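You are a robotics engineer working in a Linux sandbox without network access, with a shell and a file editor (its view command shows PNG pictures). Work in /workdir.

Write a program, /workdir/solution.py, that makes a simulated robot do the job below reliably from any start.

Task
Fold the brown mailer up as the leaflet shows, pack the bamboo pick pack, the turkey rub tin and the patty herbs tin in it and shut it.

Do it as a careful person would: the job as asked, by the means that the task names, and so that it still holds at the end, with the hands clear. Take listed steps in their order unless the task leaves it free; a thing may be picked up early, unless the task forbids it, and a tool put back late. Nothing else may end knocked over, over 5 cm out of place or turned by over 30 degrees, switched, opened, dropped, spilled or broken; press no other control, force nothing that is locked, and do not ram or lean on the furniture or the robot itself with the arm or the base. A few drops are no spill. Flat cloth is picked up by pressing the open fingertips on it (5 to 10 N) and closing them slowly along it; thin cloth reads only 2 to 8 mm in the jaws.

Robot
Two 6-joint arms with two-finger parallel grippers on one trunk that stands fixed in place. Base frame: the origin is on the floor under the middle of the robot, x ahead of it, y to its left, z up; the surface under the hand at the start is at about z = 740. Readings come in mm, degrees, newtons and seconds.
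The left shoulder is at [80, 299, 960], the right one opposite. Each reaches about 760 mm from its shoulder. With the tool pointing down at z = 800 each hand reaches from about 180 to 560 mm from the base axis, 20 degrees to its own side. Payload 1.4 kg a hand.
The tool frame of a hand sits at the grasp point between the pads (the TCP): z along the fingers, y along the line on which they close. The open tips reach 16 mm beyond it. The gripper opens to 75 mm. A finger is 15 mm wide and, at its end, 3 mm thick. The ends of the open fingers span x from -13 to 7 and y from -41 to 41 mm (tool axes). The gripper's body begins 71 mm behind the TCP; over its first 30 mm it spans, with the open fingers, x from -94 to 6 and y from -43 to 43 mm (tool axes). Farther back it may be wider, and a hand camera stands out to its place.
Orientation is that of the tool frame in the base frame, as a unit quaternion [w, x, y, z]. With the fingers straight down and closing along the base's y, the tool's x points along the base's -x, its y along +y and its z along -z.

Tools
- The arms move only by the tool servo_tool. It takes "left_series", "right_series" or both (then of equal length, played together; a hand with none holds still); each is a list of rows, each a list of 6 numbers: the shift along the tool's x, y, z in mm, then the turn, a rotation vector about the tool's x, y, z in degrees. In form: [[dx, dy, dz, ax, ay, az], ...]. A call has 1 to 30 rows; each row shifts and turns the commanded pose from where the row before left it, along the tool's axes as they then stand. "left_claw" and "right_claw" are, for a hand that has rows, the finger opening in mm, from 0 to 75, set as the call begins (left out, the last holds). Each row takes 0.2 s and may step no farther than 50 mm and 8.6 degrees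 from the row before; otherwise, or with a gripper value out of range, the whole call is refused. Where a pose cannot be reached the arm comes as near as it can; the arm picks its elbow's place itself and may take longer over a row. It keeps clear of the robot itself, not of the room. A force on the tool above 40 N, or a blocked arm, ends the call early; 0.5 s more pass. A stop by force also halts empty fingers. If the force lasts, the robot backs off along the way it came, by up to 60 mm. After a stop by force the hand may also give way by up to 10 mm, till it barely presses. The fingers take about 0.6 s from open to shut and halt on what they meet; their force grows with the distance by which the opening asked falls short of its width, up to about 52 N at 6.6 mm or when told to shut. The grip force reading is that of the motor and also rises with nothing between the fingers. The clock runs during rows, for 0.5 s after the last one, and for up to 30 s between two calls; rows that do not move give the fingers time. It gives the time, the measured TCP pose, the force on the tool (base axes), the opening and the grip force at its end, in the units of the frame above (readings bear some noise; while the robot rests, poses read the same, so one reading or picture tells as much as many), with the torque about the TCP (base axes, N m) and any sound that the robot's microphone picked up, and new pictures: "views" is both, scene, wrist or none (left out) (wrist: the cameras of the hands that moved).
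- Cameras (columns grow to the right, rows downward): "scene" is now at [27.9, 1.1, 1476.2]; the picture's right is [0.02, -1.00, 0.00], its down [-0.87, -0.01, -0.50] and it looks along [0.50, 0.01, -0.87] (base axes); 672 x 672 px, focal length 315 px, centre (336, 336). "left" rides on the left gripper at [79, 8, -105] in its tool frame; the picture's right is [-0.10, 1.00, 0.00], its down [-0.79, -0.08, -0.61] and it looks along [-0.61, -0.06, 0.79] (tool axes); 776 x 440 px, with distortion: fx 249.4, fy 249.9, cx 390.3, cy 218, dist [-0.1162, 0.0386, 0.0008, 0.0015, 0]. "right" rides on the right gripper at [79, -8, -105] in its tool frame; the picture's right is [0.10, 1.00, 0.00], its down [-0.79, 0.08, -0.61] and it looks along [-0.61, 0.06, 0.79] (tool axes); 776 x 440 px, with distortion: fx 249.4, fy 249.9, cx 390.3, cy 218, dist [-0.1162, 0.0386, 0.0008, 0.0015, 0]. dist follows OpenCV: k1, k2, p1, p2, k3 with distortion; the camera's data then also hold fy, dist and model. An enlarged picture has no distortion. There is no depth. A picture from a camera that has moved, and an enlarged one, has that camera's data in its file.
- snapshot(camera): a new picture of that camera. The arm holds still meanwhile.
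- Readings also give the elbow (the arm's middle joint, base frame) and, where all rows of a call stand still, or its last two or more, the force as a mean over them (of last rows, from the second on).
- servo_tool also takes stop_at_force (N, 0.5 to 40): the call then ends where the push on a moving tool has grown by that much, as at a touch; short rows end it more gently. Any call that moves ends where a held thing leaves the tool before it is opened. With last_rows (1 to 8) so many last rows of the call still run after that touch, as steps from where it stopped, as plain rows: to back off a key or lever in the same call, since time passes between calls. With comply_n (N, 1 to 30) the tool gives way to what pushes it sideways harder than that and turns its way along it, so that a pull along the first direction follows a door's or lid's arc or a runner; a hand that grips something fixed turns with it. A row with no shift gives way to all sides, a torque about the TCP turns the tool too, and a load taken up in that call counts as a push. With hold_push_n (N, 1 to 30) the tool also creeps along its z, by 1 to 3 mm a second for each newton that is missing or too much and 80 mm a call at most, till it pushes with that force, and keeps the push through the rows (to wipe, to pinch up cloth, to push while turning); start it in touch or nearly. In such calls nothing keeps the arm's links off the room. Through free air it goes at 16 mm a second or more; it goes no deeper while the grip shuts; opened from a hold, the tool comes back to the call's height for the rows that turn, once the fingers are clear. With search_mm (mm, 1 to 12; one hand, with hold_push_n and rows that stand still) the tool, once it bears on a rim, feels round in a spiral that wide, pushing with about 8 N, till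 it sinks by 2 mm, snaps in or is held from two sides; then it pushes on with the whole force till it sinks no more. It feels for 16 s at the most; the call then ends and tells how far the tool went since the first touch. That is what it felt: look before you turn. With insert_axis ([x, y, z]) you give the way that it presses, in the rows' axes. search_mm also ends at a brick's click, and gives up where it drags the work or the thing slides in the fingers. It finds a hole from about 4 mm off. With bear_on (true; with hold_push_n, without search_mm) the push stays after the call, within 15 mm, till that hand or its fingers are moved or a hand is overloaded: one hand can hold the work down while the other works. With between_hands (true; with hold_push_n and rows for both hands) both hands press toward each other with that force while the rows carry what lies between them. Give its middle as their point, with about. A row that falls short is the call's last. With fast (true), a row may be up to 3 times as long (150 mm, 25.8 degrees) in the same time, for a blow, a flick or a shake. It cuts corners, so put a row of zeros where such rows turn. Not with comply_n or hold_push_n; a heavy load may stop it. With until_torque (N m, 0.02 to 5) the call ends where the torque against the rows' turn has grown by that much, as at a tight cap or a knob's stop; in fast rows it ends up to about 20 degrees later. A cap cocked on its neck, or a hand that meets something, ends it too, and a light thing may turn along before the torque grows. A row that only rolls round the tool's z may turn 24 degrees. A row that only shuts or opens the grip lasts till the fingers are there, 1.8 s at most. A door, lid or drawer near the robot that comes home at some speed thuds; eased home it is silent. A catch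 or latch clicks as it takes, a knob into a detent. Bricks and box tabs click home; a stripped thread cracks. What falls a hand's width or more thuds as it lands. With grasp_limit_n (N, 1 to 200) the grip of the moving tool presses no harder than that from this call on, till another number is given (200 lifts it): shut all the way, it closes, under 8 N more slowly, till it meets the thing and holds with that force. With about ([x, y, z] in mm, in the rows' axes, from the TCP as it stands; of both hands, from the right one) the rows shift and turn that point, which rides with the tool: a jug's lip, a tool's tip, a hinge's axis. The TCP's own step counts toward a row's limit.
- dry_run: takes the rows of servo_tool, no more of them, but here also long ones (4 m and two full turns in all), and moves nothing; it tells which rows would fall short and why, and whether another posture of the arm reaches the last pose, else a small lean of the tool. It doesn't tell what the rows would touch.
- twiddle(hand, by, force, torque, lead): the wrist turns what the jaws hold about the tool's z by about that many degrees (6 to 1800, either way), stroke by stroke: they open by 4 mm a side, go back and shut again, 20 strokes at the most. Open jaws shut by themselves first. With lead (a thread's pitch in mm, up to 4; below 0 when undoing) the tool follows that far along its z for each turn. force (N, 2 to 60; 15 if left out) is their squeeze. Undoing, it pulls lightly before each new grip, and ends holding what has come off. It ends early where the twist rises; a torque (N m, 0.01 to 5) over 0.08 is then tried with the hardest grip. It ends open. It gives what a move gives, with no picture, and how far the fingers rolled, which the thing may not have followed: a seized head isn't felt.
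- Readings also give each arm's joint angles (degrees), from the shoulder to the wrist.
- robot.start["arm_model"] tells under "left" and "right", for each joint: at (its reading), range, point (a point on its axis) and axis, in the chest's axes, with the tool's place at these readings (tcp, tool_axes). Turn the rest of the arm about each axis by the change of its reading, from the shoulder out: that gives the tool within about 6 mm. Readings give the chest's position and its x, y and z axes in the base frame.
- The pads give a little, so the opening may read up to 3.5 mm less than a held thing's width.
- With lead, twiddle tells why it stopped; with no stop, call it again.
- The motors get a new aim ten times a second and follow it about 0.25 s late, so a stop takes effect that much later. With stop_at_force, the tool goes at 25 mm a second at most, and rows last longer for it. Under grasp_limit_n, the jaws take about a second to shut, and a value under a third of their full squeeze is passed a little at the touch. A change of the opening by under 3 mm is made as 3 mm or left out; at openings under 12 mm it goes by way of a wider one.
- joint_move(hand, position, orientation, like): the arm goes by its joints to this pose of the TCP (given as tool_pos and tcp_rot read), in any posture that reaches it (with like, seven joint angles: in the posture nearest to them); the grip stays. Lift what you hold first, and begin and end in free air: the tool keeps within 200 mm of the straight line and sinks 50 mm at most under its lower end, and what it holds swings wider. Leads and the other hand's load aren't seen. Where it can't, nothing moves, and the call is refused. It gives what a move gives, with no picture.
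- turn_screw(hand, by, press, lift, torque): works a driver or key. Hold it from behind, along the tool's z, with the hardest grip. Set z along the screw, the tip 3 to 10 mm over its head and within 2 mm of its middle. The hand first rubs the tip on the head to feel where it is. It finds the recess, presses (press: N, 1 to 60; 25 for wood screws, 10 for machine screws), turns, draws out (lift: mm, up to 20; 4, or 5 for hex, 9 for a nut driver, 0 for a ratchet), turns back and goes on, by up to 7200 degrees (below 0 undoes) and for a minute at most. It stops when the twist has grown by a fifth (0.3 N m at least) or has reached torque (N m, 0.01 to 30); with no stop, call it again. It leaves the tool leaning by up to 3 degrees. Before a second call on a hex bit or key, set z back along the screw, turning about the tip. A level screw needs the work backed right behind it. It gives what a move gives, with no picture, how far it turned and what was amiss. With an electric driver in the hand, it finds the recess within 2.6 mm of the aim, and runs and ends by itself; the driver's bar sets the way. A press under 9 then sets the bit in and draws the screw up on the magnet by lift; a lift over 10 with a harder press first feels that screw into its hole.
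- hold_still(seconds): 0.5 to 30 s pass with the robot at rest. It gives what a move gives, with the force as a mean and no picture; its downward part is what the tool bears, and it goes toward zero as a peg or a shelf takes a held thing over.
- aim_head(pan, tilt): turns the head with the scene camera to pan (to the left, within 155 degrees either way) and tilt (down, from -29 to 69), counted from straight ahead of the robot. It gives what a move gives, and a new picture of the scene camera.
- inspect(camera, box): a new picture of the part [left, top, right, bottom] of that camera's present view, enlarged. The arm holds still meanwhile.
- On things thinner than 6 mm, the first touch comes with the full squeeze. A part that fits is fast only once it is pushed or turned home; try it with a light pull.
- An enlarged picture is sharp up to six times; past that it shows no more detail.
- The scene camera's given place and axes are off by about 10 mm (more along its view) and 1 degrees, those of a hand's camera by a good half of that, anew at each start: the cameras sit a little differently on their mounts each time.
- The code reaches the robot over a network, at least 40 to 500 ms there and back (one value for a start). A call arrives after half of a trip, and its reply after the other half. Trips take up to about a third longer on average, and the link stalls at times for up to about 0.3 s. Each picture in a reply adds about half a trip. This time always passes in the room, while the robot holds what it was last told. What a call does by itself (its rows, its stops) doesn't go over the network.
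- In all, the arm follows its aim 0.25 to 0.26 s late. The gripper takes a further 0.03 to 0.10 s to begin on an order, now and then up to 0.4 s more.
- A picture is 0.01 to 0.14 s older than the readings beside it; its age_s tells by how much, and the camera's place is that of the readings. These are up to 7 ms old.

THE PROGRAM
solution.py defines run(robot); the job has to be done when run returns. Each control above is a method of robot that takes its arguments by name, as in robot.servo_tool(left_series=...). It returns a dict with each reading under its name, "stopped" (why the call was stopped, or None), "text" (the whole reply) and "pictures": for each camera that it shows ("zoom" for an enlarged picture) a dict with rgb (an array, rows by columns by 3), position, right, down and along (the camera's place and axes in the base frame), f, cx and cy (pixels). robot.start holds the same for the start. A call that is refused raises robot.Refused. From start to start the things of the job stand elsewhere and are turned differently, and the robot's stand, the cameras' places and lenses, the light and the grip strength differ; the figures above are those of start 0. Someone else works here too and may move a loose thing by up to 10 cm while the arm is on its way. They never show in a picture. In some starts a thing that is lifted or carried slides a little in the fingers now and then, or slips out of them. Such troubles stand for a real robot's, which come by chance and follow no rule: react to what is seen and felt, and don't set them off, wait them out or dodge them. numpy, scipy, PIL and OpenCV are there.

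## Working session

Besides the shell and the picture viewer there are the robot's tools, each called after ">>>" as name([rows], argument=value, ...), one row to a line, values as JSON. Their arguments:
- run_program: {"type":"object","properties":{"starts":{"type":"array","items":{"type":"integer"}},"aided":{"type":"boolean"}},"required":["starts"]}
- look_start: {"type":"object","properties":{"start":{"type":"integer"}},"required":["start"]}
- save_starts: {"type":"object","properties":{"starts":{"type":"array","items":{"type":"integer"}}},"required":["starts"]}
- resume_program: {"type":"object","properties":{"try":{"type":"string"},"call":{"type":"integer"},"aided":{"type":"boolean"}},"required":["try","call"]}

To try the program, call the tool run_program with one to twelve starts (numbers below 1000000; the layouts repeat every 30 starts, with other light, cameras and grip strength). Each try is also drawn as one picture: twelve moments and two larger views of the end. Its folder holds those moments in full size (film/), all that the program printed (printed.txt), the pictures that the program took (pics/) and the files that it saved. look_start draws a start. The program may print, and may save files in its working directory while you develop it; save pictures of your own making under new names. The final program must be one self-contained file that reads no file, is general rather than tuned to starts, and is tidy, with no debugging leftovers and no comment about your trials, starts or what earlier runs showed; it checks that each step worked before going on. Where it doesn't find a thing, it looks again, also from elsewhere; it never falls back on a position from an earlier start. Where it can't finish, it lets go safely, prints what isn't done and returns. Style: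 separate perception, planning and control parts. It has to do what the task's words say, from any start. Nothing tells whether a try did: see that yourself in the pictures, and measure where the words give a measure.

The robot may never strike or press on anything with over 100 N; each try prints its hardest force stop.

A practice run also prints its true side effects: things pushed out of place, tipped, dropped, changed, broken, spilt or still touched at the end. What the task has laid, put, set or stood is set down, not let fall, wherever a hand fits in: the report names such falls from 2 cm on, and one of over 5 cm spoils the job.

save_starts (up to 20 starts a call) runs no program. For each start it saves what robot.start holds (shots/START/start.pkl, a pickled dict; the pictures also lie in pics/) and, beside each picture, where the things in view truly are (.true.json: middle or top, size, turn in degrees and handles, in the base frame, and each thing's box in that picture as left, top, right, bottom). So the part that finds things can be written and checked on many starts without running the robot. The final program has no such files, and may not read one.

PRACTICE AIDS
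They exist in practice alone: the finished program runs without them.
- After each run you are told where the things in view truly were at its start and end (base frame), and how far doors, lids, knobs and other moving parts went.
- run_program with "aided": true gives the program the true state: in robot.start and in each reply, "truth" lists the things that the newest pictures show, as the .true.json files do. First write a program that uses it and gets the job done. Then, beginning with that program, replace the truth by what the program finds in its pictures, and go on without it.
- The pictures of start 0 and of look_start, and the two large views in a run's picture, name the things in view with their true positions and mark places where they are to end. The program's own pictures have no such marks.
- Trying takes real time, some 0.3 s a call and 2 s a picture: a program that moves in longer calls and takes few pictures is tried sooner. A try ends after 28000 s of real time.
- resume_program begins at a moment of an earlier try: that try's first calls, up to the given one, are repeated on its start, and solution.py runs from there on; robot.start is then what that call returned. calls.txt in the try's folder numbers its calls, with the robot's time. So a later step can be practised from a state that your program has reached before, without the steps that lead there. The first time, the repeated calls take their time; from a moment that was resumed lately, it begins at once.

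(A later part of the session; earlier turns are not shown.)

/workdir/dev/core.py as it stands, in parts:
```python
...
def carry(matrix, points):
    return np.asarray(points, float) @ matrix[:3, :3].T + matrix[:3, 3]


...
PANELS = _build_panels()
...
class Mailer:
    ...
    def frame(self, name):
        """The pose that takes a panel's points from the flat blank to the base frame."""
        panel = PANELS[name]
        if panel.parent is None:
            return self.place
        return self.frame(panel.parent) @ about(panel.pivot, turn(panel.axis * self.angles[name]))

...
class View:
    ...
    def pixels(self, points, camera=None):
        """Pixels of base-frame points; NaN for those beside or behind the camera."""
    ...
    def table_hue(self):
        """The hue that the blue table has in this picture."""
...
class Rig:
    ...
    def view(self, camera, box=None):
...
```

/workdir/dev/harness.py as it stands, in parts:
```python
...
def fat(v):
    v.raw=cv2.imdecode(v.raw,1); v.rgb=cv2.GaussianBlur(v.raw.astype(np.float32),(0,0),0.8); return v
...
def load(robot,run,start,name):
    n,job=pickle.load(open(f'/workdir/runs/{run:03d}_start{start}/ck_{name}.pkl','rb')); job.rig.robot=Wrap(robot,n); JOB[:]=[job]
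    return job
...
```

```bash
cd /workdir && cat dev/harness.py dev/vis.py tools/mock.py tools/mock_check.py solution.py
```

```text
"""Development only: logging, truth, checkpoints, data set."""
import sys, os, time, pickle, glob, traceback, copy
import core
from core import *
np.set_printoptions(precision=1,suppress=True,linewidth=200)
MOCK=False; AIDED=True; WRISTS=True
LOG=open('log.txt','a'); T0=time.time()
def log(*a): print(*a,file=LOG,flush=True)
core.print=log
class Wrap:
    def __init__(s,robot,n=0): s.r=robot; s.n=n; s.start=robot.start; s.Refused=robot.Refused; s.last=robot.start
    def __getattr__(s,k):
        def f(**kw):
            s.n+=1; r=getattr(s.r,k)(**kw); s.last=r
            sh=[q for q in r if 'out of reach' in q]
            if sh or r.get('stopped'): log('  !!',s.n,k,r.get('stopped'),[(q[:5],str(r[q])[:150]) for q in sh])
            if r.get('heard'): log('  sound',s.n,r['heard'])
            return r
        return f
NAMES={'front wall':'front','back wall':'back','lid':'lid','tuck flap':'tuck'}
for a,b in (('front ear','front_ear'),('back ear','back_ear'),('outer wall','outer'),('wall top','rim'),('inner wall','inner'),('lid wing','wing')):
    NAMES['right '+a]=b+'+'; NAMES['left '+a]=b+'-'
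SHORT={n:(n[0]+'e'+n[-1] if 'ear' in n else n[0]+n[-1] if n[-1] in '+-' else n[0].upper()) for n in PANELS}
PIV={'wing':(87,172.8),'front_ear':(95,-88.8),'back_ear':(95,88.8),'rim':(161.2,0),'outer':(98.2,0),'inner':(168,0),'lid':(0,119.5),'tuck':(0,229),'back':(0,56.4),'front':(0,-56.4)}
def fmt(a): return ' '.join(f'{SHORT[k]}{v:.0f}' for k,v in a.items() if abs(v)>1.5)
def true_mailer(things,old=None):
    """Mailer in the true base frame from a truth list."""
    ang={NAMES[t['name'][13:]]:t['now'] for t in things if 'now' in t}
    m=[t for t in things if t['name']=='brown mailer']
    place=on_table(*m[0]['centre'][:2],m[0]['yaw']) if m else old.place
    ml=Mailer(np.eye(4),{**(old.angles if old else {}),**ang}); src=[];dst=[]
    for t in things:
        n=NAMES.get(t['name'][13:])
        if not n: continue
        k=PANELS[n].parent; ok=True
        while k!='floor': ok&=k in ang; k=PANELS[k].parent
        if ok: p=PIV[n.rstrip('+-')]; src.append(ml.point(n,p[0]*(-1 if n[-1]=='-' else 1),p[1],1.4)); dst.append(t['pivot'])
    if m: src.append((0,0,1.4)); dst.append(m[0]['centre'])
    if len(src)>=3:
        v=minimise(lambda v:np.r_[(carry(place@twist(v),src)-dst).ravel(),v[3:]*.1],np.zeros(6),5); place=place@twist(v)
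    if np.degrees(np.arccos(min(place[2,2],1)))<1.2 and place[2,3]<742: place=levelled(place)
    ml.place=place
    return ml,ang
def truth_text(r):
    o=''; ang={}
    for t in r.get('truth') or []:
        n=t['name']
        if n=='brown mailer': o=f"[{t['centre'][0]:.0f},{t['centre'][1]:.0f},{t['yaw']:.0f}"+(f" t{t['tilt']:.0f}" if t['tilt']>1 else '')+'] '+o
        elif 'now' in t: ang[NAMES[n[13:]]]=t['now']
        elif 'centre' in t and JOB and JOB[0].step_name[:3] in ('lay','pac'): o+=f"{n[:3]}({t['centre'][0]:.0f},{t['centre'][1]:.0f},{t['centre'][2]:.0f}) "
    return o+fmt(ang)
JOB=[]; LAST_T=['']
def where():
    st=[f for f in traceback.extract_stack() if f.filename.endswith(('core.py','solution.py')) and f.name not in('work','line','follow','swing','run','carry_out','look','<genexpr>')]
    return '>'.join(f.name for f in st[-2:])+f':{st[-1].lineno}' if st else ''
play0=Rig._play
def play(rig,aims,claws=None,**k):
    try: play0(rig,aims,claws,**k)
    finally:
        if not MOCK:
            job=JOB[0]; I=job.mailer.place[:3,:3].T if job.mailer else np.eye(3); o=''
            for h in aims:
                g=rig.goal[h]; f=lambda v:','.join(f'{x:.0f}' for x in v)
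                o+=f" {h[0]}<{f(I@(rig.point(h,g.point)-g.place()))}|{f(I@rig.push(h,g.point))}|{rig.opening(h):.1f}>"
            t=truth_text(rig.reply); log(rig.robot.n,where(),o,t if t!=LAST_T[0] else ''); LAST_T[0]=t
Rig._play=play
def slim(v):
    v=copy.copy(v); v.rgb=None; v.raw=cv2.imencode('.png',v.raw)[1]; return v
def fat(v):
    v.raw=cv2.imdecode(v.raw,1); v.rgb=cv2.GaussianBlur(v.raw.astype(np.float32),(0,0),0.8); return v
def gauge_from(job,things):
    m=[t for t in things if t['name']=='brown mailer']
    if m: job.gauge=job.mailer.place@inverse(on_table(*m[0]['centre'][:2],m[0]['yaw'])); log('gauge',job.gauge[:2,3],f'{yaw_of(job.gauge):.2f}')
def aided_look(job):
    if MOCK: return
    rig=job.rig; things={}; views={}
    for name in (list(HANDS) if WRISTS else [])+['scene']:
        views[name]=rig.close_view(job.mailer.point('floor',0,40,40),300) if name=='scene' else rig.view(name)
        for t in rig.reply_of_picture.get('truth') or []: things[t['name']]=t
    ml,ang=true_mailer(list(things.values()),Mailer(inverse(job.gauge)@job.mailer.place,job.mailer.angles)); ml=Mailer(job.gauge@ml.place,ml.angles)
    record(job,views,ml,ang); prior=job.mailer; job.mailer=ml
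    log(rig.robot.n,'LOOK',where(),ml.place[:2,3],f'{yaw_of(ml.place):.1f}',f'tilt {ml.tilt():.0f}' if abs(ml.tilt())>1 else '',fmt(ang),'| prior off',f'{apart(prior.place,ml.place):.0f}',f"t={rig.reply['time']:.0f} real={time.time()-T0:.0f}")
def record(job,views,ml,ang):
    rig=job.rig
    pickle.dump(dict(where=where(),step=job.step_name,views={k:slim(v) for k,v in views.items()},prior=job.mailer,truth=ml,known=list(ang),arms=rig.arms,
        joints={h:rig.read_joints(h) for h in HANDS},openings={h:rig.opening(h) for h in HANDS},holder=job.holder,grips=dict(job.grips),front=job.layout.table.front),open(f'look_{rig.robot.n:03d}.pkl','wb'))
Rig.reply_of_picture=property(lambda rig:rig.robot.last)
Item.__reduce__=lambda s:(item_named,(s.name,))
def item_named(n): return next(i for i in ITEMS if i.name==n)
def save(job,name):
    if MOCK: return
    rb=job.rig.robot; job.rig.robot=None
    pickle.dump((rb.n,job),open(f'ck_{name}.pkl','wb')); job.rig.robot=rb
def load(robot,run,start,name):
    n,job=pickle.load(open(f'/workdir/runs/{run:03d}_start{start}/ck_{name}.pkl','rb')); job.rig.robot=Wrap(robot,n); JOB[:]=[job]
    return job
def new_job(robot):
    job=Job(Wrap(robot)); JOB[:]=[job]; job.step_name=''; return job
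def go(job,first=0,last=99,tries=None):
    if AIDED: Job.look=aided_look
    if tries: core.TRIES=tries
    for i,(name,step) in enumerate(core.STEPS):
        if not first<=i<=last: continue
        job.step_name=name; log(f'=== {i} {name} call {job.rig.robot.n}'); save(job,i)
        if not carry_out(job,name,step): log('FAILED',i,name); print('FAILED',i,name); return False
        if step is calibrate and not MOCK:
            c=job.rig.calibration; n=len(c.sightings); m=c._misses(np.concatenate([c.arms[h].errors for h in HANDS]+[c.scene_errors]+c.places))
            log('cal',[s[0][0] for s in c.sightings].count('l'),'of',n,'tips',len(c.fingertips),'rms',np.sqrt((m[:6*n]**2).reshape(-1,6).mean(0)),'scene',c.scene_errors,m[6*n+4*len(c.fingertips):][:6*len(c.places)])
            gauge_from(job,job.rig.robot.last.get('truth') or [])
        if step is survey: log('front',job.layout.table.front,'home',job.layout.home,'flat',job.layout.flat[0,3],{i.name[:3]:p[:2,3] for i,p in job.places.items()})
    save(job,min(last+1,len(core.STEPS))); log('END call',job.rig.robot.n); return True
def quiet(f):
    def run(robot):
        try: f(robot)
        except Exception as e:
            log('EXC',[f'{os.path.basename(t.filename)}:{t.lineno}' for t in traceback.extract_tb(e.__traceback__)[1:]],repr(e)); print('EXC',repr(e))
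            if MOCK: raise
    return run
"""Offline hand model, clearances and drawings."""
import sys; sys.path.insert(0,'/workdir/dev')
from core import *
from scipy.spatial import cKDTree, ConvexHull
def finger_section(z): return np.interp(-z,[-16,0,20,50,71],[-7,-13,-32,-62,-94]), 3+0.22*(16-z)
def hand_parts(w,hand='left'):
    parts=[]; zs=[16,0,-20,-50,-71]
    for s in (-1,1):
        for a,b in zip(zs,zs[1:]):
            parts.append(('f+' if s>0 else 'f-',np.array([[x,s*y,z] for z in (a,b) for x in (finger_section(z)[0],6) for y in (w/2,w/2+finger_section(z)[1])])))
    box=lambda x0,x1,y0,y1,z0,z1:np.array([[x,y,z] for x in (x0,x1) for y in (y0,y1) for z in (z0,z1)],float)
    h=max(45,w/2+22); parts.append(('rail',box(-94,6,-h,h,-105,-71)))
    parts.append(('motor',np.array([[-44+32*cos(a),32*sin(a),z] for a in range(0,360,45) for z in (-105,-250)])))
    c=8 if hand=='left' else -8
    parts.append(('cam',box(70,100,c-16,c+16,-126,-95))); parts.append(('boom',box(-10,80,-14,14,-135,-115)))
    return parts
_cache={}
def hand_cloud(w,hand='left'):
    k=(round(w),hand)
    if k not in _cache:
        rng=np.random.default_rng(0); pts=[];names=[]
        for n,p in hand_parts(w,hand):
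            H=ConvexHull(p); q=[p]
            for t in H.simplices:
                a,b,c=p[t]; m=int(max(np.linalg.norm(b-a),np.linalg.norm(c-a),np.linalg.norm(c-b))/(3 if p[:,2].max()>-10 else 7))+1
                q.append(np.array([a+(b-a)*i/m+(c-a)*j/m for i in range(m+1) for j in range(m+1-i)]))
            q=np.unique(np.round(np.vstack(q)/(1 if p[:,2].max()>-10 else 2))*(1 if p[:,2].max()>-10 else 2),axis=0); pts.append(q); names+=[n]*len(q)
        _cache[k]=(np.vstack(pts),np.array(names))
    return _cache[k]
def panel_dist(p,panel):
    """signed-ish distance of points (flat frame) to the slab of a panel"""
    o=panel.outline; a=o; b=np.roll(o,-1,0); d=b-a
    r=p[:,None,:2]-a[None]; t=np.clip((r*d).sum(-1)/(d*d).sum(-1),0,1); e=np.linalg.norm(r-t[...,None]*d,axis=-1).min(1)
    cross=((a[None,:,1]>p[:,None,1])!=(b[None,:,1]>p[:,None,1]))&(p[:,None,0]<d[None,:,0]*(p[:,None,1]-a[None,:,1])/(d[None,:,1]+1e-12)+a[None,:,0])
    e[cross.sum(1)%2==1]=0; h=np.abs(p[:,2]-1.5)-1.5
    return np.where(e==0,h,np.hypot(e,np.maximum(h,0)))
def clear(tool,w,mailer,hand='left',limit=8,tipz=8):
    """{panel: (dist, part, tool point)} for what comes nearer than limit; tips (z>tipz) are listed apart"""
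    pts,names=hand_cloud(w,hand); P=carry(tool,pts); out={}
    for n,F in [(n,mailer.frame(n)) for n in PANELS]:
        q=carry(inverse(F),P); near=np.abs(q[:,2])<limit+3
        if not near.any(): continue
        d=panel_dist(q[near],PANELS[n]); tip=pts[near][:,2]>tipz
        for tag,m in (('',~tip),('@tip',tip)):
            if m.any() and d[m].min()<limit: i=np.flatnonzero(m)[d[m].argmin()]; out[n+tag]=(round(d[i],1),names[near][i],pts[near][i].round().astype(int).tolist())
    z=P[:,2]-TABLE_Z; m=pts[:,2]<=tipz
    if z[m].min()<limit: out['table']=(round(z[m].min(),1),names[m][z[m].argmin()])
    return out
def arm_cloud(arm,q,w,hand):
    tool,pts,_=arm.chain(q); c=[carry(tool,hand_cloud(w,hand)[0][::3])]; r=[np.zeros(len(c[0]))]
    for a,b in ((pts[2],pts[3]),(pts[3],pts[4])): c.append(a+np.linspace(0,1,15)[:,None]*(b-a)); r.append(np.full(15,40.))
    return np.vstack(c),np.concatenate(r)
def hands_gap(arms,qs,ws):
    (a,ra),(b,rb)=[arm_cloud(arms[h],qs[h],ws[h],h) for h in HANDS]; best=1e9
    for m in (rb==0,rb>0):
        d,i=cKDTree(b[m]).query(a); best=min(best,(d-ra-rb[m][i]).min())
    return best
def draw(mailer,tools,views=((-150,25),(-90,0),(180,0),(180,89)),size=330,span=460,centre=(0,30,70),extra=()):
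    """tools: list of (pose, opening, hand). views: (azimuth of the eye in the mailer frame, elevation)."""
    ims=[]; I=inverse(mailer.place)
    polys=[]
    for n,F in [(n,mailer.frame(n)) for n in PANELS]: o=PANELS[n].outline; polys.append((carry(I@F,np.c_[o,np.full(len(o),1.5)]),(90,150,205),False))
    for T,w,h in tools:
        for n,p in hand_parts(w,h): polys.append((carry(I@T,p),(200,120,60) if h=='left' else (90,170,90),True))
    for p in extra: polys.append((np.asarray(p,float),(60,60,220),True))
    for az,el in views:
        eye=rot_z(az)@rot_y(-el)@[1,0,0]; r=rot_z(az)@[0,1,0]; u=np.cross(eye,r); im=np.full((size,size,3),255,np.uint8)
        for p,col,hull in sorted(polys,key=lambda t:t[0].mean(0)@eye):
            q=((np.c_[(p-centre)@r,-(p-centre)@u]*size/span+size/2)*8).astype(np.int32)
            if hull: q=cv2.convexHull(q)[:,0]
            o=im.copy(); cv2.fillPoly(o,[q],col,cv2.LINE_AA,3); im=cv2.addWeighted(o,.55,im,.45,0); cv2.polylines(im,[q],True,tuple(int(c*.5) for c in col),1,cv2.LINE_AA,3)
        ims.append(im)
    return np.hstack(ims)
def nominal_arms():
    import pickle; s=pickle.load(open('/workdir/shots/14/start.pkl','rb'))
    return {h:ArmModel(s['arm_model'][h],np.array(s['chest position']),inverse(read_pose(s,h))@camera_pose(s['pictures'][h])) for h in HANDS}
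ARMS=nominal_arms()
def reach(hand,T):
    a=ARMS[hand]; q=a.solve(T,READY_JOINTS,a.as_read)
    return (None,-99) if q is None else (q,round(a.margin(q)))
"""Runs the steps against a perfect kinematic robot without pictures. usage: mock.py layout first last ; env CHECK=1 for clearances"""
import sys,os,pickle,glob,json,traceback; sys.path.insert(0,'/workdir/dev'); os.chdir('/tmp'); open('log.txt','w')
import harness, core
from core import *
np.set_printoptions(precision=0,suppress=True); del print
FRONTS=[170,225,295,315,250,175,210,195,180,245,205,305,215,235,355,205,190,275,315,250,295,210,200,195,245,325,225,300,245,205]
class Mock:
    Refused=Exception; start=None
    def bind(s,job): s.job=job; s.rig=job.rig; s.T=dict(job.rig.sent); s.q={h:job.rig.read_joints(h) for h in HANDS}; s.w={h:job.rig.opening(h) for h in HANDS}; s.t=0
    def reply(s):
        r=dict(stopped=None,text='',time=s.t,pictures={})
        for h in HANDS:
            x,y,z,w=Rotation.from_matrix(s.T[h][:3,:3]).as_quat(); q=s.q[h]
            r.update({h+'_tool_pos':s.T[h][:3,3],h+'_tcp_rot':[w,x,y,z],h+'_joint angles':[q[0],q[1],0,*q[2:]],h+'_grip_width':s.w[h],h+'_ft_force':[0,0,0],h+'_finger_force':0})
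        return r
    def servo_tool(s,**k):
        for h in HANDS:
            for row in k.get(h+'_series',[]): assert np.linalg.norm(row[:3])<=50 and np.linalg.norm(row[3:])<=8.6,row
            s.w[h]=k.get(h+'_claw',s.w[h]); g=s.job.grips.get(h)
            if g and k.get(h+'_claw')==0: s.w[h]=next((i.width for i in ITEMS if i.name==g),3)
        for h in HANDS:
            if k.get(h+'_series'): s.q[h]=s.rig.joints[h]; s.T[h]=s.rig.arms[h].as_read(s.q[h])
        s.t+=.7+.2*max(len(k.get(h+'_series',[])) for h in HANDS)
        r=s.reply()
        if k.get('grasp_limit_n')==5: r['heard']='click'
        return r
    def hold_still(s,**k): return s.reply()
    def snapshot(s,camera,box=None):
        p=dict(rgb=np.zeros((8,8,3),np.uint8),position=[0,0,1500],right=[0,-1,0],down=[-1,0,0],along=[0,0,-1],f=300,cx=4,cy=4); r=s.reply(); r['pictures']={camera:p,'zoom':p}; return r
    inspect=snapshot
class FakeTable:
    def __init__(s,front): s.front=front
    def room(s,p): p=np.atleast_2d(p); return np.maximum(np.minimum(np.hypot(np.maximum(s.front+455-p[:,0],0),np.maximum(np.abs(p[:,1])-230,0)),520-np.abs(p[:,1])),0)
m=Mock(); harness.MOCK=True
if os.environ.get('CHECK'): exec(open('/workdir/tools/mock_check.py').read())
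def one(s,first,last):
    m.start=pickle.load(open(f'/workdir/shots/{s}/start.pkl','rb')); job=harness.new_job(m); m.bind(job); tr={}
    for f in glob.glob(f'/workdir/shots/{s}/pics/*.true.json'): tr.update({t['name']:t for t in json.load(open(f))['things']})
    P=lambda n:on_table(*tr[n]['centre'][:2],tr[n]['yaw'])
    job.mailer=Mailer(P('brown mailer')); job.places={i:P(i.name) for i in ITEMS}; packed=set(); out=[]
    Job.find_blank=Job.find_items=lambda *a:None; core.item_in_view=lambda *a:0; core.Table=lambda *a:FakeTable(FRONTS[s]); Rig.look_over=lambda r:None
    core.place_inside=lambda job,i:np.eye(4) if i in packed else packed.add(i)
    Calibration.add_round=lambda c,p,sc,v:(c.places.append([*p[:2,3],yaw_of(p)]),out.append(f'cal{len(v)}'),9)[2]
    def slide(job,sl):
        slide0(job,sl); x=list(sl.values())[0]
        if len(sl)==2: job.mailer=Mailer(pose(x.step[:3])@about(x.middle,turn(x.step[3:]))@job.mailer.place); p=job.mailer.place; out.append(f'B{p[:2,3]}{yaw_of(p):.0f}')
        else: out.append(f'i{x.point(1)[:2]}')
    Job.slide=slide
    core.print=lambda t:out.append(t)
    harness.go(job,first,last,tries=1); sys.stdout.write(' '.join(map(str,(s,round(m.t),'s',job.rig.robot.n,'calls',*out)))+'\n')
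slide0=Job.slide
for s in (range(30) if sys.argv[1]=='all' else map(int,sys.argv[1].split(','))): one(s,int(sys.argv[2]),int(sys.argv[3]))
# clearance checks along mocked moves; CL=limit (mm), DRAW=call,call,.. -> /tmp/a.png
import vis
LIM=float(os.environ.get('CL',6)); DRAW=[int(v) for v in os.environ.get('DRAW','').split(',') if v]; IMS=[]
LAST=[None]; frame0=Mailer.frame; aim0=Aim.__init__
def frame(s,n): LAST[0]=s; return frame0(s,n)
def aim_init(s,*a,**k): aim0(s,*a,**k); s.state=LAST[0]
Mailer.frame=frame; Aim.__init__=aim_init
follow0=Rig.follow; swing0=Rig.swing
def where():
    return '>'.join(f'{f.name}:{f.lineno}' for f in traceback.extract_stack() if ('solution' in f.filename or f.filename.endswith('core.py') or 'steps' in f.filename) and f.name not in('work','line','carry_out','run'))[-60:]
def check(rig,samples,claws):
    keep=LAST[0]; worst={}; ws={h:(claws or {}).get(h,m.w[h]) for h in HANDS}; q=dict(rig.joints); gap=1e9; marg=99
    for tools,state in samples:
        for h,T in tools.items():
            r=rig.arms[h].solve(T,q[h]); q[h]=q[h] if r is None else r; marg=min(marg,rig.arms[h].margin(q[h]))
            for k,v in vis.clear(T,ws[h],state,h,LIM,tipz=-3).items():
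                if h==m.job.holder and k in('floor','table') or k==m.job.grips.get(h): continue
                if '@' not in k and v[0]<worst.get((h[0],k),(99,))[0]: worst[h[0],k]=v[:2]
            P=carry(T,vis.hand_cloud(ws[h],h)[0]); d=np.hypot(np.maximum(P[:,0]-135,0),np.maximum(np.abs(P[:,2]-880)-15,0)).min()
            if d<25 and d<worst.get((h[0],'plate'),(99,))[0]: worst[h[0],'plate']=(round(d),'')
        gap=min(gap,vis.hands_gap(rig.arms,q,ws))
    txt=' '.join(f'{h}:{k}={v[0]:.0f}{v[1]}' for (h,k),v in worst.items())+(f' GAP={gap:.0f}' if gap<25 else '')+(f' JOINT={marg:.0f}{[q[h].round().tolist() for h in tools]}' if marg<8 else '')
    if txt or os.environ.get('ALL'): print(rig.robot.n+1,where(),txt)
    if rig.robot.n+1 in DRAW:
        tools,state=samples[-1]; IMS.append(vis.draw(state,[(rig.arms[h].truly(q[h]),ws[h],h) for h in HANDS])); cv2.imwrite('/tmp/a.png',np.vstack(IMS))
    LAST[0]=keep
def mix(a,b,t): return Mailer(blend(a.place,b.place,t),{k:a.angles[k]+t*(b.angles[k]-a.angles[k]) for k in a.angles})
def follow(rig,paths,speed=120,claws=None,**k):
    hs=[h for h in paths if h!=m.job.holder] or list(paths); h=hs[0]; prev={g:rig.goal[g].tool for g in paths}; ps=None; samples=[]
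    for i in range(max(map(len,paths.values()))):
        a={g:p[min(i,len(p)-1)] for g,p in paths.items()}; st=getattr(a[h],'state',None) or m.job.mailer; T={g:getattr(x,'tool',x) for g,x in a.items()}
        if ps is not None or not isinstance(a[h],Aim): samples.append(({g:blend(prev[g],T[g],.5) for g in T},mix(ps or st,st,.5)))
        samples.append((T,st)); prev,ps=T,st
    check(rig,samples,claws); return follow0(rig,paths,speed,claws,**k)
def swing(rig,goals,claws=None):
    ends={h:rig.arms[h].solve(g,READY_JOINTS) for h,g in goals.items()}
    if all(e is not None for e in ends.values()):
        check(rig,[({h:rig.arms[h].truly(rig.joints[h]+t*(e-rig.joints[h])) for h,e in ends.items()},m.job.mailer) for t in np.linspace(.15,1,7)],claws)
    return swing0(rig,goals,claws)
Rig.follow=follow; Rig.swing=swing
import sys; sys.path.insert(0,'/workdir/dev')
from harness import *
@quiet
def run(robot):
    go(new_job(robot),tries=2)
```

```bash
cd /workdir && ls -laS runs/060_start14 | head -12; du -sh runs/060_start14/*/ ; ls runs/060_start14/look_*.pkl | wc -l; grep LOOK runs/060_start14/log.txt | cut -c1-190
```

```text
total 1447828
-rw-r--r--  1 agent agent 124786591 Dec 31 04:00 ck_4.pkl
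-rw-r--r--  1 agent agent 124786579 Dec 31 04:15 ck_9.pkl
-rw-r--r--  1 agent agent 124786577 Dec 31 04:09 ck_7.pkl
-rw-r--r--  1 agent agent 124786572 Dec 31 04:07 ck_6.pkl
-rw-r--r--  1 agent agent 124786564 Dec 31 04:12 ck_8.pkl
-rw-r--r--  1 agent agent 124786462 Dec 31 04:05 ck_5.pkl
-rw-r--r--  1 agent agent 124786436 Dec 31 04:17 ck_10.pkl
-rw-r--r--  1 agent agent 124786254 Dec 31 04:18 ck_11.pkl
-rw-r--r--  1 agent agent 124786153 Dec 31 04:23 ck_13.pkl
-rw-r--r--  1 agent agent 124786030 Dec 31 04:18 ck_12.pkl
-rw-r--r--  1 agent agent  58190714 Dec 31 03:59 ck_3.pkl
1.9M	runs/060_start14/film/
91M	runs/060_start14/pics/
38
117 LOOK fold_long_walls:1697 [427.   16.2] -91.2   | prior off 1 t=174 real=264
121 LOOK take_flat_wing>hold:1473 [427.1  16.1] -91.2   | prior off 0 t=183 real=270
126 LOOK take_flat_wing>hold:1479 [427.4  16.3] -91.2   | prior off 0 t=187 real=278
135 LOOK fold_long_walls>take_flat_wing:1614 [427.3  16.1] -91.9  w-9 | prior off 1 t=198 real=303
145 LOOK fold_long_walls>take_flat_wing:1614 [427.5  16.9] -92.6  w-27 | prior off 2 t=209 real=328
158 LOOK raise_back_wall>hold:1473 [427.5  16.6] -92.5  w-41 | prior off 0 t=225 real=364
163 LOOK raise_back_wall>hold:1479 [427.6  16.6] -92.5  w-41 | prior off 0 t=229 real=376
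171 LOOK fold_long_walls>overfold_back_wall:1648 [388.  -79.2] -84.6  w--10 be--2 L6 | prior off 37 t=242 real=420
183 LOOK fold_long_walls>offer_front_wall:1673 [436.7 -29.8] -61.8 tilt 23 w-15 be--6 L-14 B75 | prior off 15 t=264 real=480
193 LOOK fold_long_walls>raise_front_wall:1693 [422.   -2.6] -80.8  F80 B79 be+-17 L-13 | prior off 4 t=281 real=527
201 LOOK fold_ears>fold_ear:1750 [423.5  -4.5] -82.5  F80 B79 be+-17 fe-85 L-13 | prior off 5 t=295 real=576
209 LOOK fold_ears>fold_ear:1750 [422.4  -4.6] -82.1  F80 B79 be+-17 fe-84 L-13 | prior off 2 t=313 real=633
222 LOOK fold_ears>carry_to:1732 [423.4   0.8] -97.4  fe-84 F79 be-82 B79 w-6 L-13 | prior off 6 t=329 real=690
230 LOOK fold_ears>fold_ear:1750 [422.1   1. ] -98.1  fe-84 F79 be-82 B79 fe+81 w-6 L-13 | prior off 2 t=343 real=736
239 LOOK fold_ears>fold_ear:1750 [421.6   1. ] -98.3  fe-84 F79 be-82 B78 fe+81 w-6 L-13 | prior off 1 t=362 real=795
246 LOOK fold_side>heel:1776 [423.3   3. ] -88.6  fe-84 F90 be-82 B79 fe+80 w-6 L-13 be+81 | prior off 7 t=372 real=830
256 LOOK fold_side>pull_back_wall_up:1792 [423.    2.9] -88.9  fe-84 F90 be-82 B89 w-6 L-13 fe+80 | prior off 1 t=388 real=880
272 LOOK fold_side>roll_side_wall:1817 [423.3   3.1] -88.9  fe-84 F90 be-82 B88 w-6 L-13 fe+90 i+99 | prior off 0 t=413 real=969
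287 LOOK fold_side>heel:1776 [420.8  -5.7] -90.6  fe+90 i+99 F91 r+80 o+90 be+90 B88 L-13 fe-84 be-82 | prior off 7 t=436 real=1051
303 LOOK fold_side>roll_side_wall:1817 [420.8  -5.6] -90.6  fe+90 i+99 F91 r+80 o+90 be+90 B89 L-13 fe-90 i-99 | prior off 0 t=462 real=1150
311 LOOK pack>set_box_free:1849 [420.5  -7.4] -92.2  r+80 fe+90 o+90 r-80 i+99 fe-90 w-6 o-90 be+90 i-99 | prior off 5 t=471 real=1169
323 LOOK pack>put_in:1888 [420.6  -7.6] -92.3  o+90 fe+90 r+80 i+99 be+90 F90 B89 L-13 i-99 | prior off 0 t=488 real=1197
337 LOOK pack:1921 [424.5  -7.6] -92.1  r+80 fe+90 o+90 r-80 i+99 fe-90 w-6 o-90 be+90 i-99 | prior off 4 t=509 real=1229
342 LOOK pack>set_box_free:1849 [424.5  -7.6] -92.1  r+80 fe+90 o+90 r-80 i+99 fe-90 w-6 o-90 be+90 i-99 | prior off 0 t=511 real=1235
354 LOOK pack>put_in:1888 [424.6  -7.5] -92.2  o-90 fe-90 r-80 i-99 be-90 w-6 F90 B89 L-13 i+99 | prior off 0 t=524 real=1258
366 LOOK pack:1921 [423.8  -8.9] -91.9  r+80 fe+90 o+90 r-80 i+99 fe-90 w-6 o-90 be+90 i-99 | prior off 2 t=541 real=1287
371 LOOK pack>set_box_free:1849 [423.8  -8.9] -91.9  r+80 fe+90 o+90 r-80 i+99 fe-90 w-6 o-90 be+90 i-99 | prior off 0 t=543 real=1293
386 LOOK pack>put_in:1888 [424.2  -9.5] -92.2  fe-90 o-90 r-80 i-99 be-90 w-5 F90 B89 L-13 i+99 | prior off 1 t=559 real=1318
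396 LOOK pack:1921 [424.5  -9.4] -92.2  r+80 fe+90 o+90 r-80 i+99 fe-90 w-5 o-90 be+90 i-99 | prior off 0 t=573 real=1338
403 LOOK shut>clamp_lid:1940 [424.1  -9.4] -92.3  w-5 r-80 be-90 o-90 i-99 L-13 fe-90 B89 F90 | prior off 1 t=580 real=1348
409 LOOK shut>clamp_lid:1947 [424.7 -13. ] -92.0  w-4 r-80 L10 be-90 i-99 o-90 fe-90 B91 F90 r+80 | prior off 4 t=586 real=1367
419 LOOK shut>fold_wing:1964 [422.8 -12.8] -92.3  w+172 w-3 L9 r-80 r+80 be-90 be+90 i+99 i-99 o-90 o+90 | prior off 2 t=600 real=1418
431 LOOK shut>fold_wing:1964 [425.1 -13.1] -93.0  w+172 w-172 L9 r-80 r+80 be-90 be+90 i-99 i+99 o-90 o+90 | prior off 4 t=615 real=1473
435 LOOK shut>lower_lid:1982 [476.2   0.3] -82.5  w+172 w-172 r-80 r+81 i-99 i+99 o-90 o+90 L52 be-90 be+90 | prior off 5 t=618 real=1490
441 LOOK shut:2023 [477.6   0.6] -82.8  w+172 r+81 w-102 r-80 i+99 o+90 L52 be+90 fe+90 o-90 i-99 | prior off 2 t=622 real=1504
449 LOOK shut>tuck_in:1995 [485.7  -2.1] -90.5  w+172 r+81 T105 i+99 o+90 F90 fe+90 be+90 L66 w-102 B91 | prior off 22 t=634 real=1540
457 LOOK shut>press_lid_home:2004 [485.6  -4. ] -90.9  T104 L66 w-102 F89 r-80 w+103 i-99 fe-90 B91 o-90 r+81 | prior off 3 t=646 real=1567
463 LOOK shut>press_lid_home:2011 [483.5  -3.2] -91.0  fe+90 r+81 fe-90 r-80 o+90 i+99 o-90 i-99 w+103 w-102 be+90 | prior off 2 t=655 real=1584
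```

```bash
cd /workdir && rm runs/060_start*/ck_{0,1,2,3,5,10,11,13}.pkl 2>/dev/null; cat > dev/data.py <<'E'
"""Look data set helpers."""
import sys,os,glob,pickle; sys.path.insert(0,'/workdir/dev'); cwd=os.getcwd(); os.chdir('/tmp')
import harness; os.chdir(cwd)
import core
from core import *
del print
np.set_printoptions(precision=1,suppress=True,linewidth=200)
def get(f):
    d=pickle.load(open(f,'rb')); d['views']={k:harness.fat(v) for k,v in d['views'].items()}; d['file']=f; return d
def files(pat): return sorted(glob.glob(f'/workdir/runs/{pat}/look_*.pkl'))
def wire(im,view,m,col,scale=1):
    for n,p in PANELS.items():
        q=view.pixels(carry(m.frame(n),np.c_[p.outline,np.full(len(p.outline),1.5)]))
        if np.isfinite(q).all(): cv2.polylines(im,[(((q+.5)*scale-.5)*8).astype(np.int32)],True,col,1,cv2.LINE_AA,3)
    return im
def sheet(ims,cols,name='/tmp/a.png'):
    ims=list(ims); ims+=[np.zeros_like(ims[0])]*(-len(ims)%cols)
    cv2.imwrite(name,np.vstack([np.hstack(ims[i:i+cols]) for i in range(0,len(ims),cols)])[...,::-1])
E
cat > /tmp/v.py <<'E'
import sys; sys.path.insert(0,'/workdir/dev')
from data import *
ims=[]
for n in sys.argv[2:]:
    d=get(f'/workdir/runs/{sys.argv[1]}/look_{n}.pkl'); v=d['views']['scene']; ims.append(v.raw.copy())
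sheet(ims,3)
E
python3 /tmp/v.py 060_start14 145 171 183 193 201 239
```

```text
(no output)
```

View /tmp/a.png

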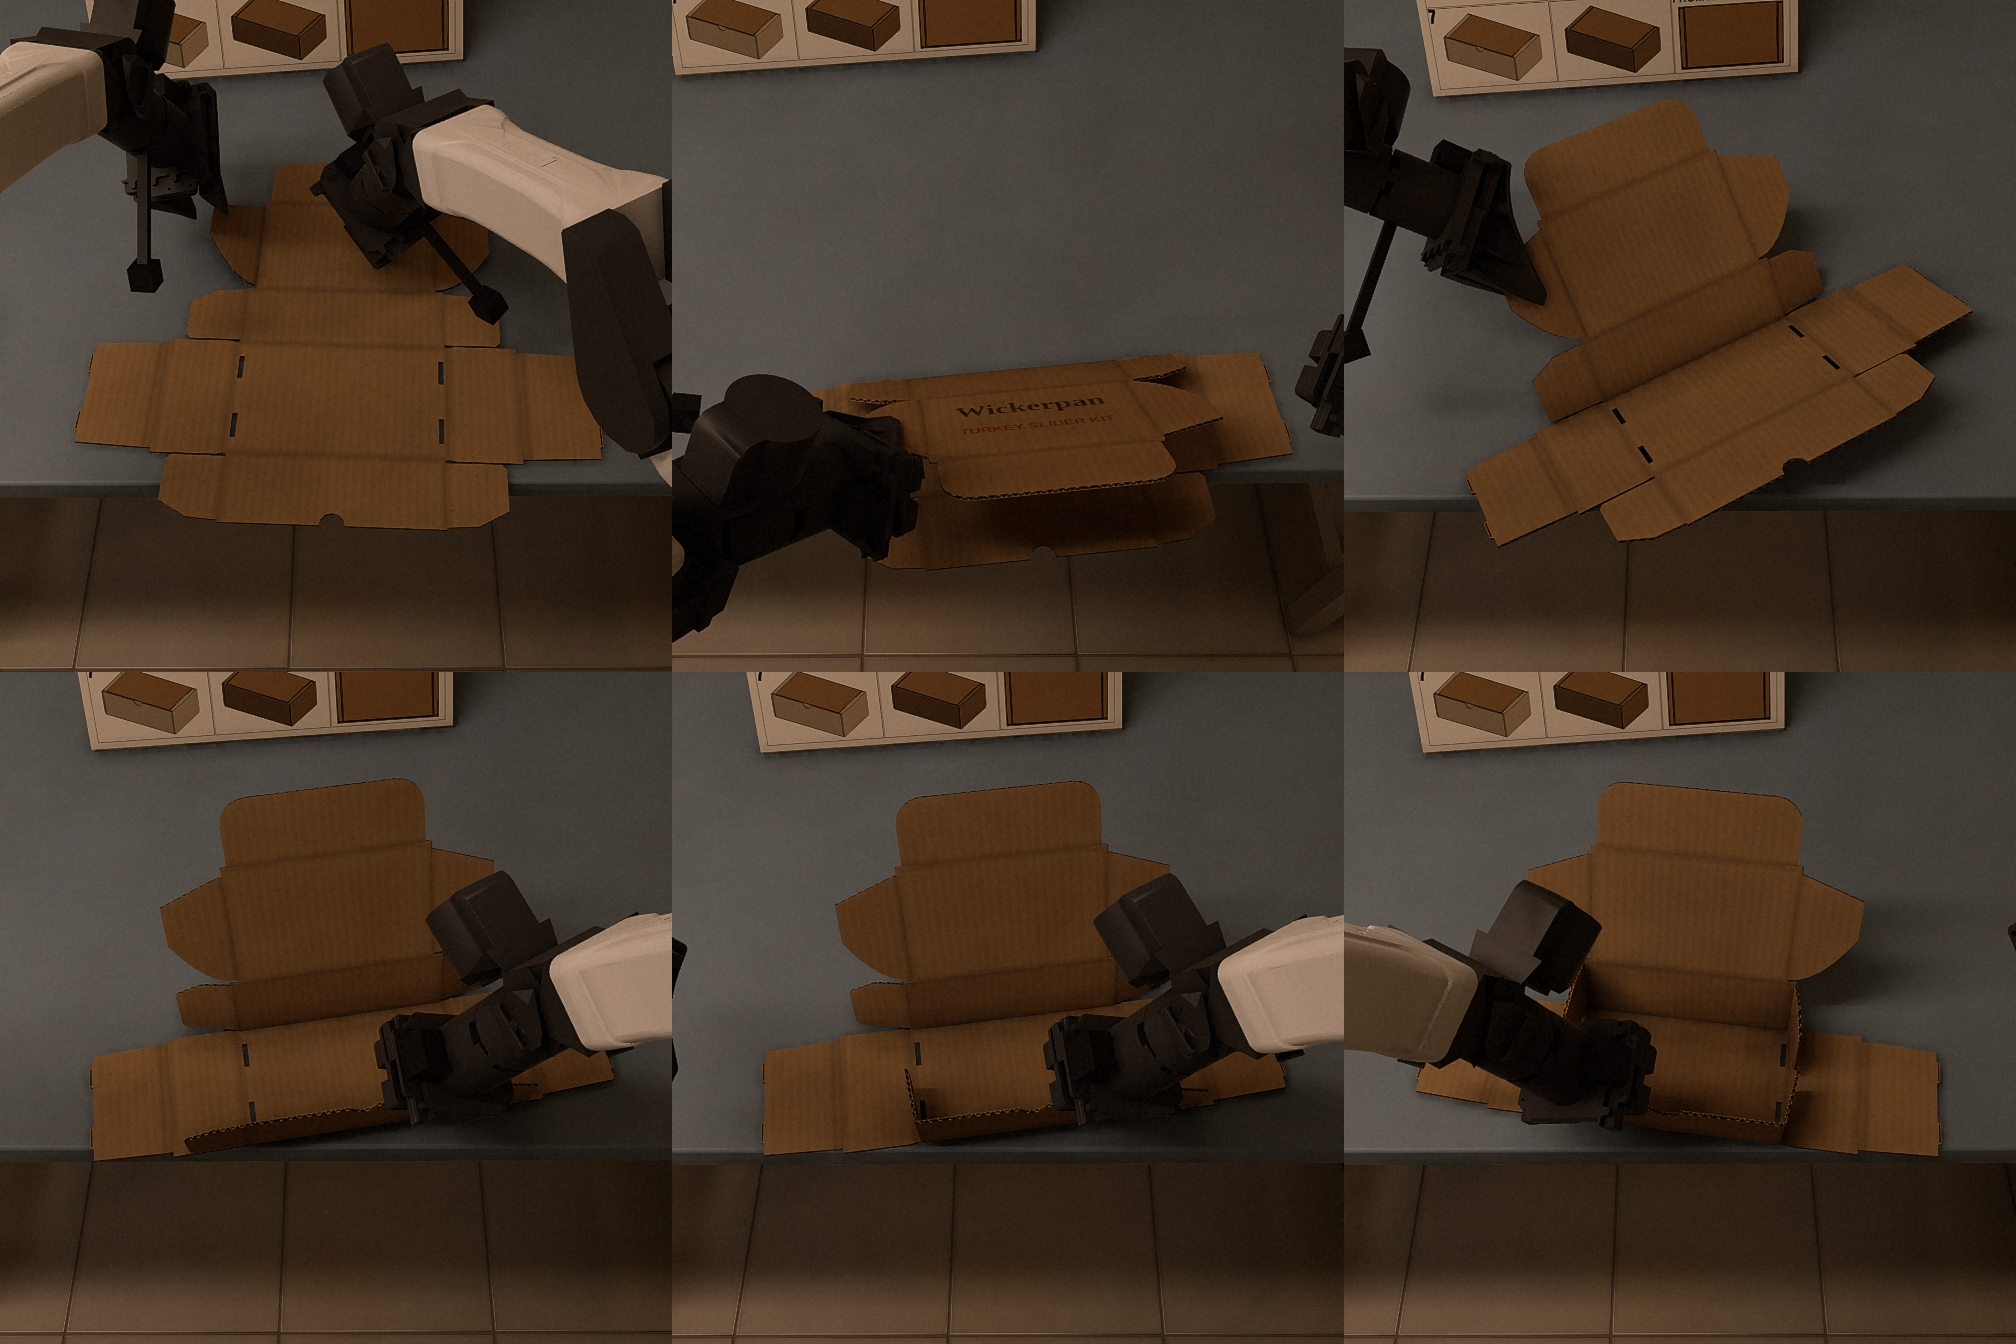

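```bash
cd /workdir && cat > /tmp/v2.py <<'E'
import sys; sys.path.insert(0,'/workdir/dev')
from data import *
rows=[]
for n in sys.argv[2:]:
    d=get(f'/workdir/runs/{sys.argv[1]}/look_{n}.pkl'); v=d['views']
    ims=[cv2.resize(v['scene'].raw,(330,330),interpolation=cv2.INTER_AREA)]+[cv2.resize(v[h].raw,(582,330),interpolation=cv2.INTER_AREA) for h in HANDS]
    rows.append(np.clip(np.hstack(ims)*1.3,0,255).astype(np.uint8))
sheet(rows,1)
E
python3 /tmp/v2.py 060_start14 239 287 403 435 449
```

```text
(no output)
```

View /tmp/a.png

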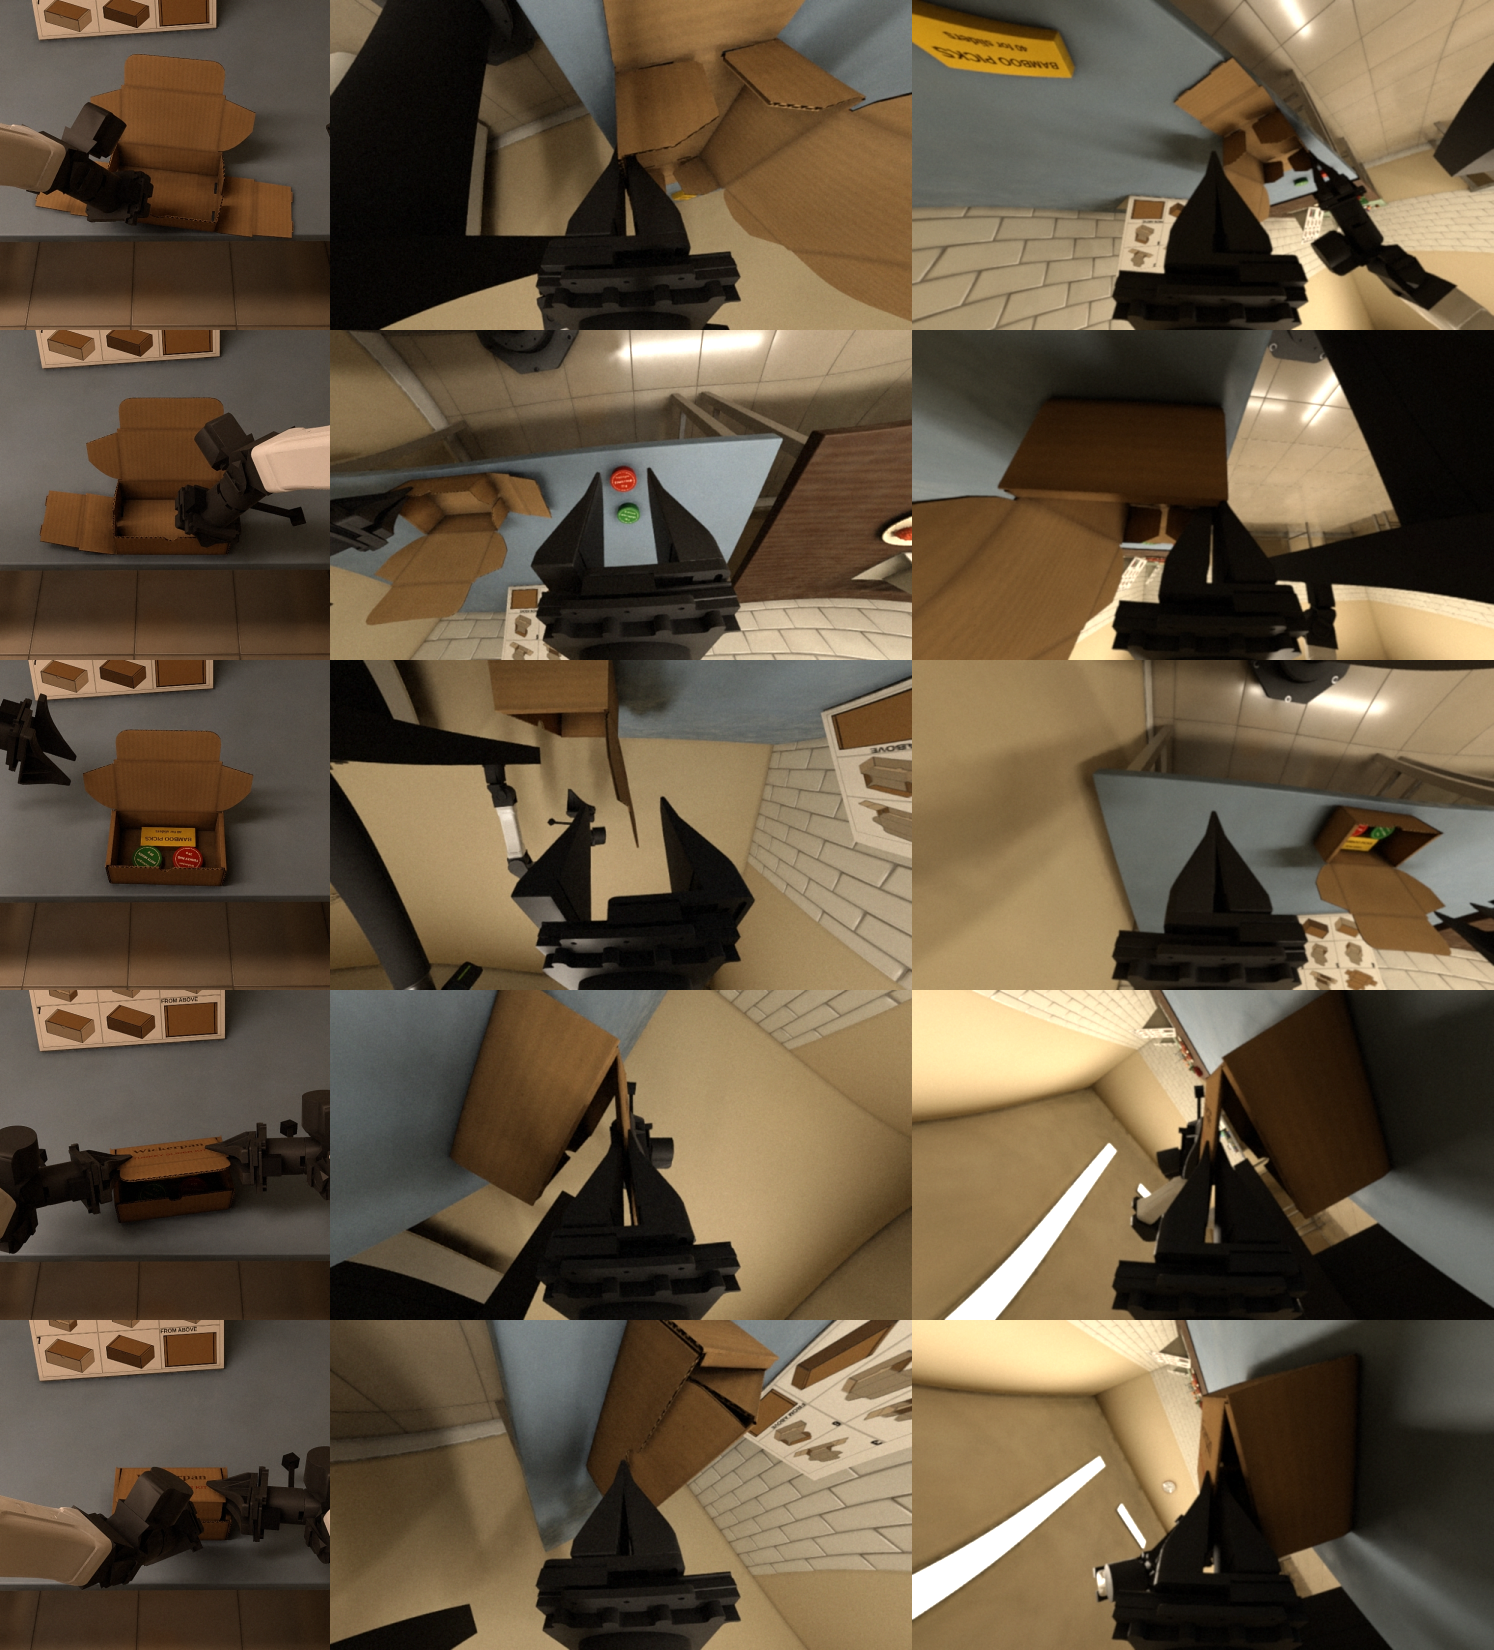

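```bash
cd /workdir && cat > /tmp/v3.py <<'E'
import sys; sys.path.insert(0,'/workdir/dev')
from data import *
rows=[]
for a in sys.argv[1:]:
    r,n=a.split(':'); fs=files(f'060_start{r}'); d=get(fs[int(n)]); v=d['views']; ims=[]
    for k in ('scene',)+HANDS:
        h=hue(v[k].rgb); print(a,k,v[k].table_hue.round(2).tolist())
        g=np.clip((h[...,0]-h[...,1])/1.6*255,0,255).astype(np.uint8); im=cv2.applyColorMap(g,cv2.COLORMAP_TURBO)[...,::-1]
        ims.append(cv2.resize(np.ascontiguousarray(im),(300,300) if k=='scene' else (529,300),interpolation=cv2.INTER_AREA))
    rows.append(np.hstack(ims))
sheet(rows,1)
E
python3 /tmp/v3.py 14:7 14:14 14:35 16:6 16:13
```

```text
14:7 scene [0.07000000029802322, -0.09000000357627869]
14:7 left [-0.029999999329447746, -0.03999999910593033]
14:7 right [-0.019999999552965164, -0.05000000074505806]
14:14 scene [0.07000000029802322, -0.09000000357627869]
14:14 left [-0.03999999910593033, -0.019999999552965164]
14:14 right [-0.019999999552965164, -0.05999999865889549]
14:35 scene [0.07000000029802322, -0.07999999821186066]
14:35 left [-0.029999999329447746, -0.05000000074505806]
14:35 right [-0.009999999776482582, -0.05000000074505806]
16:6 scene [-0.03999999910593033, -0.009999999776482582]
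16:6 left [0.05000000074505806, -0.10000000149011612]
16:6 right [0.05000000074505806, -0.05999999865889549]
16:13 scene [-0.03999999910593033, -0.009999999776482582]
16:13 left [0.029999999329447746, -0.07999999821186066]
16:13 right [0.029999999329447746, -0.05000000074505806]
```

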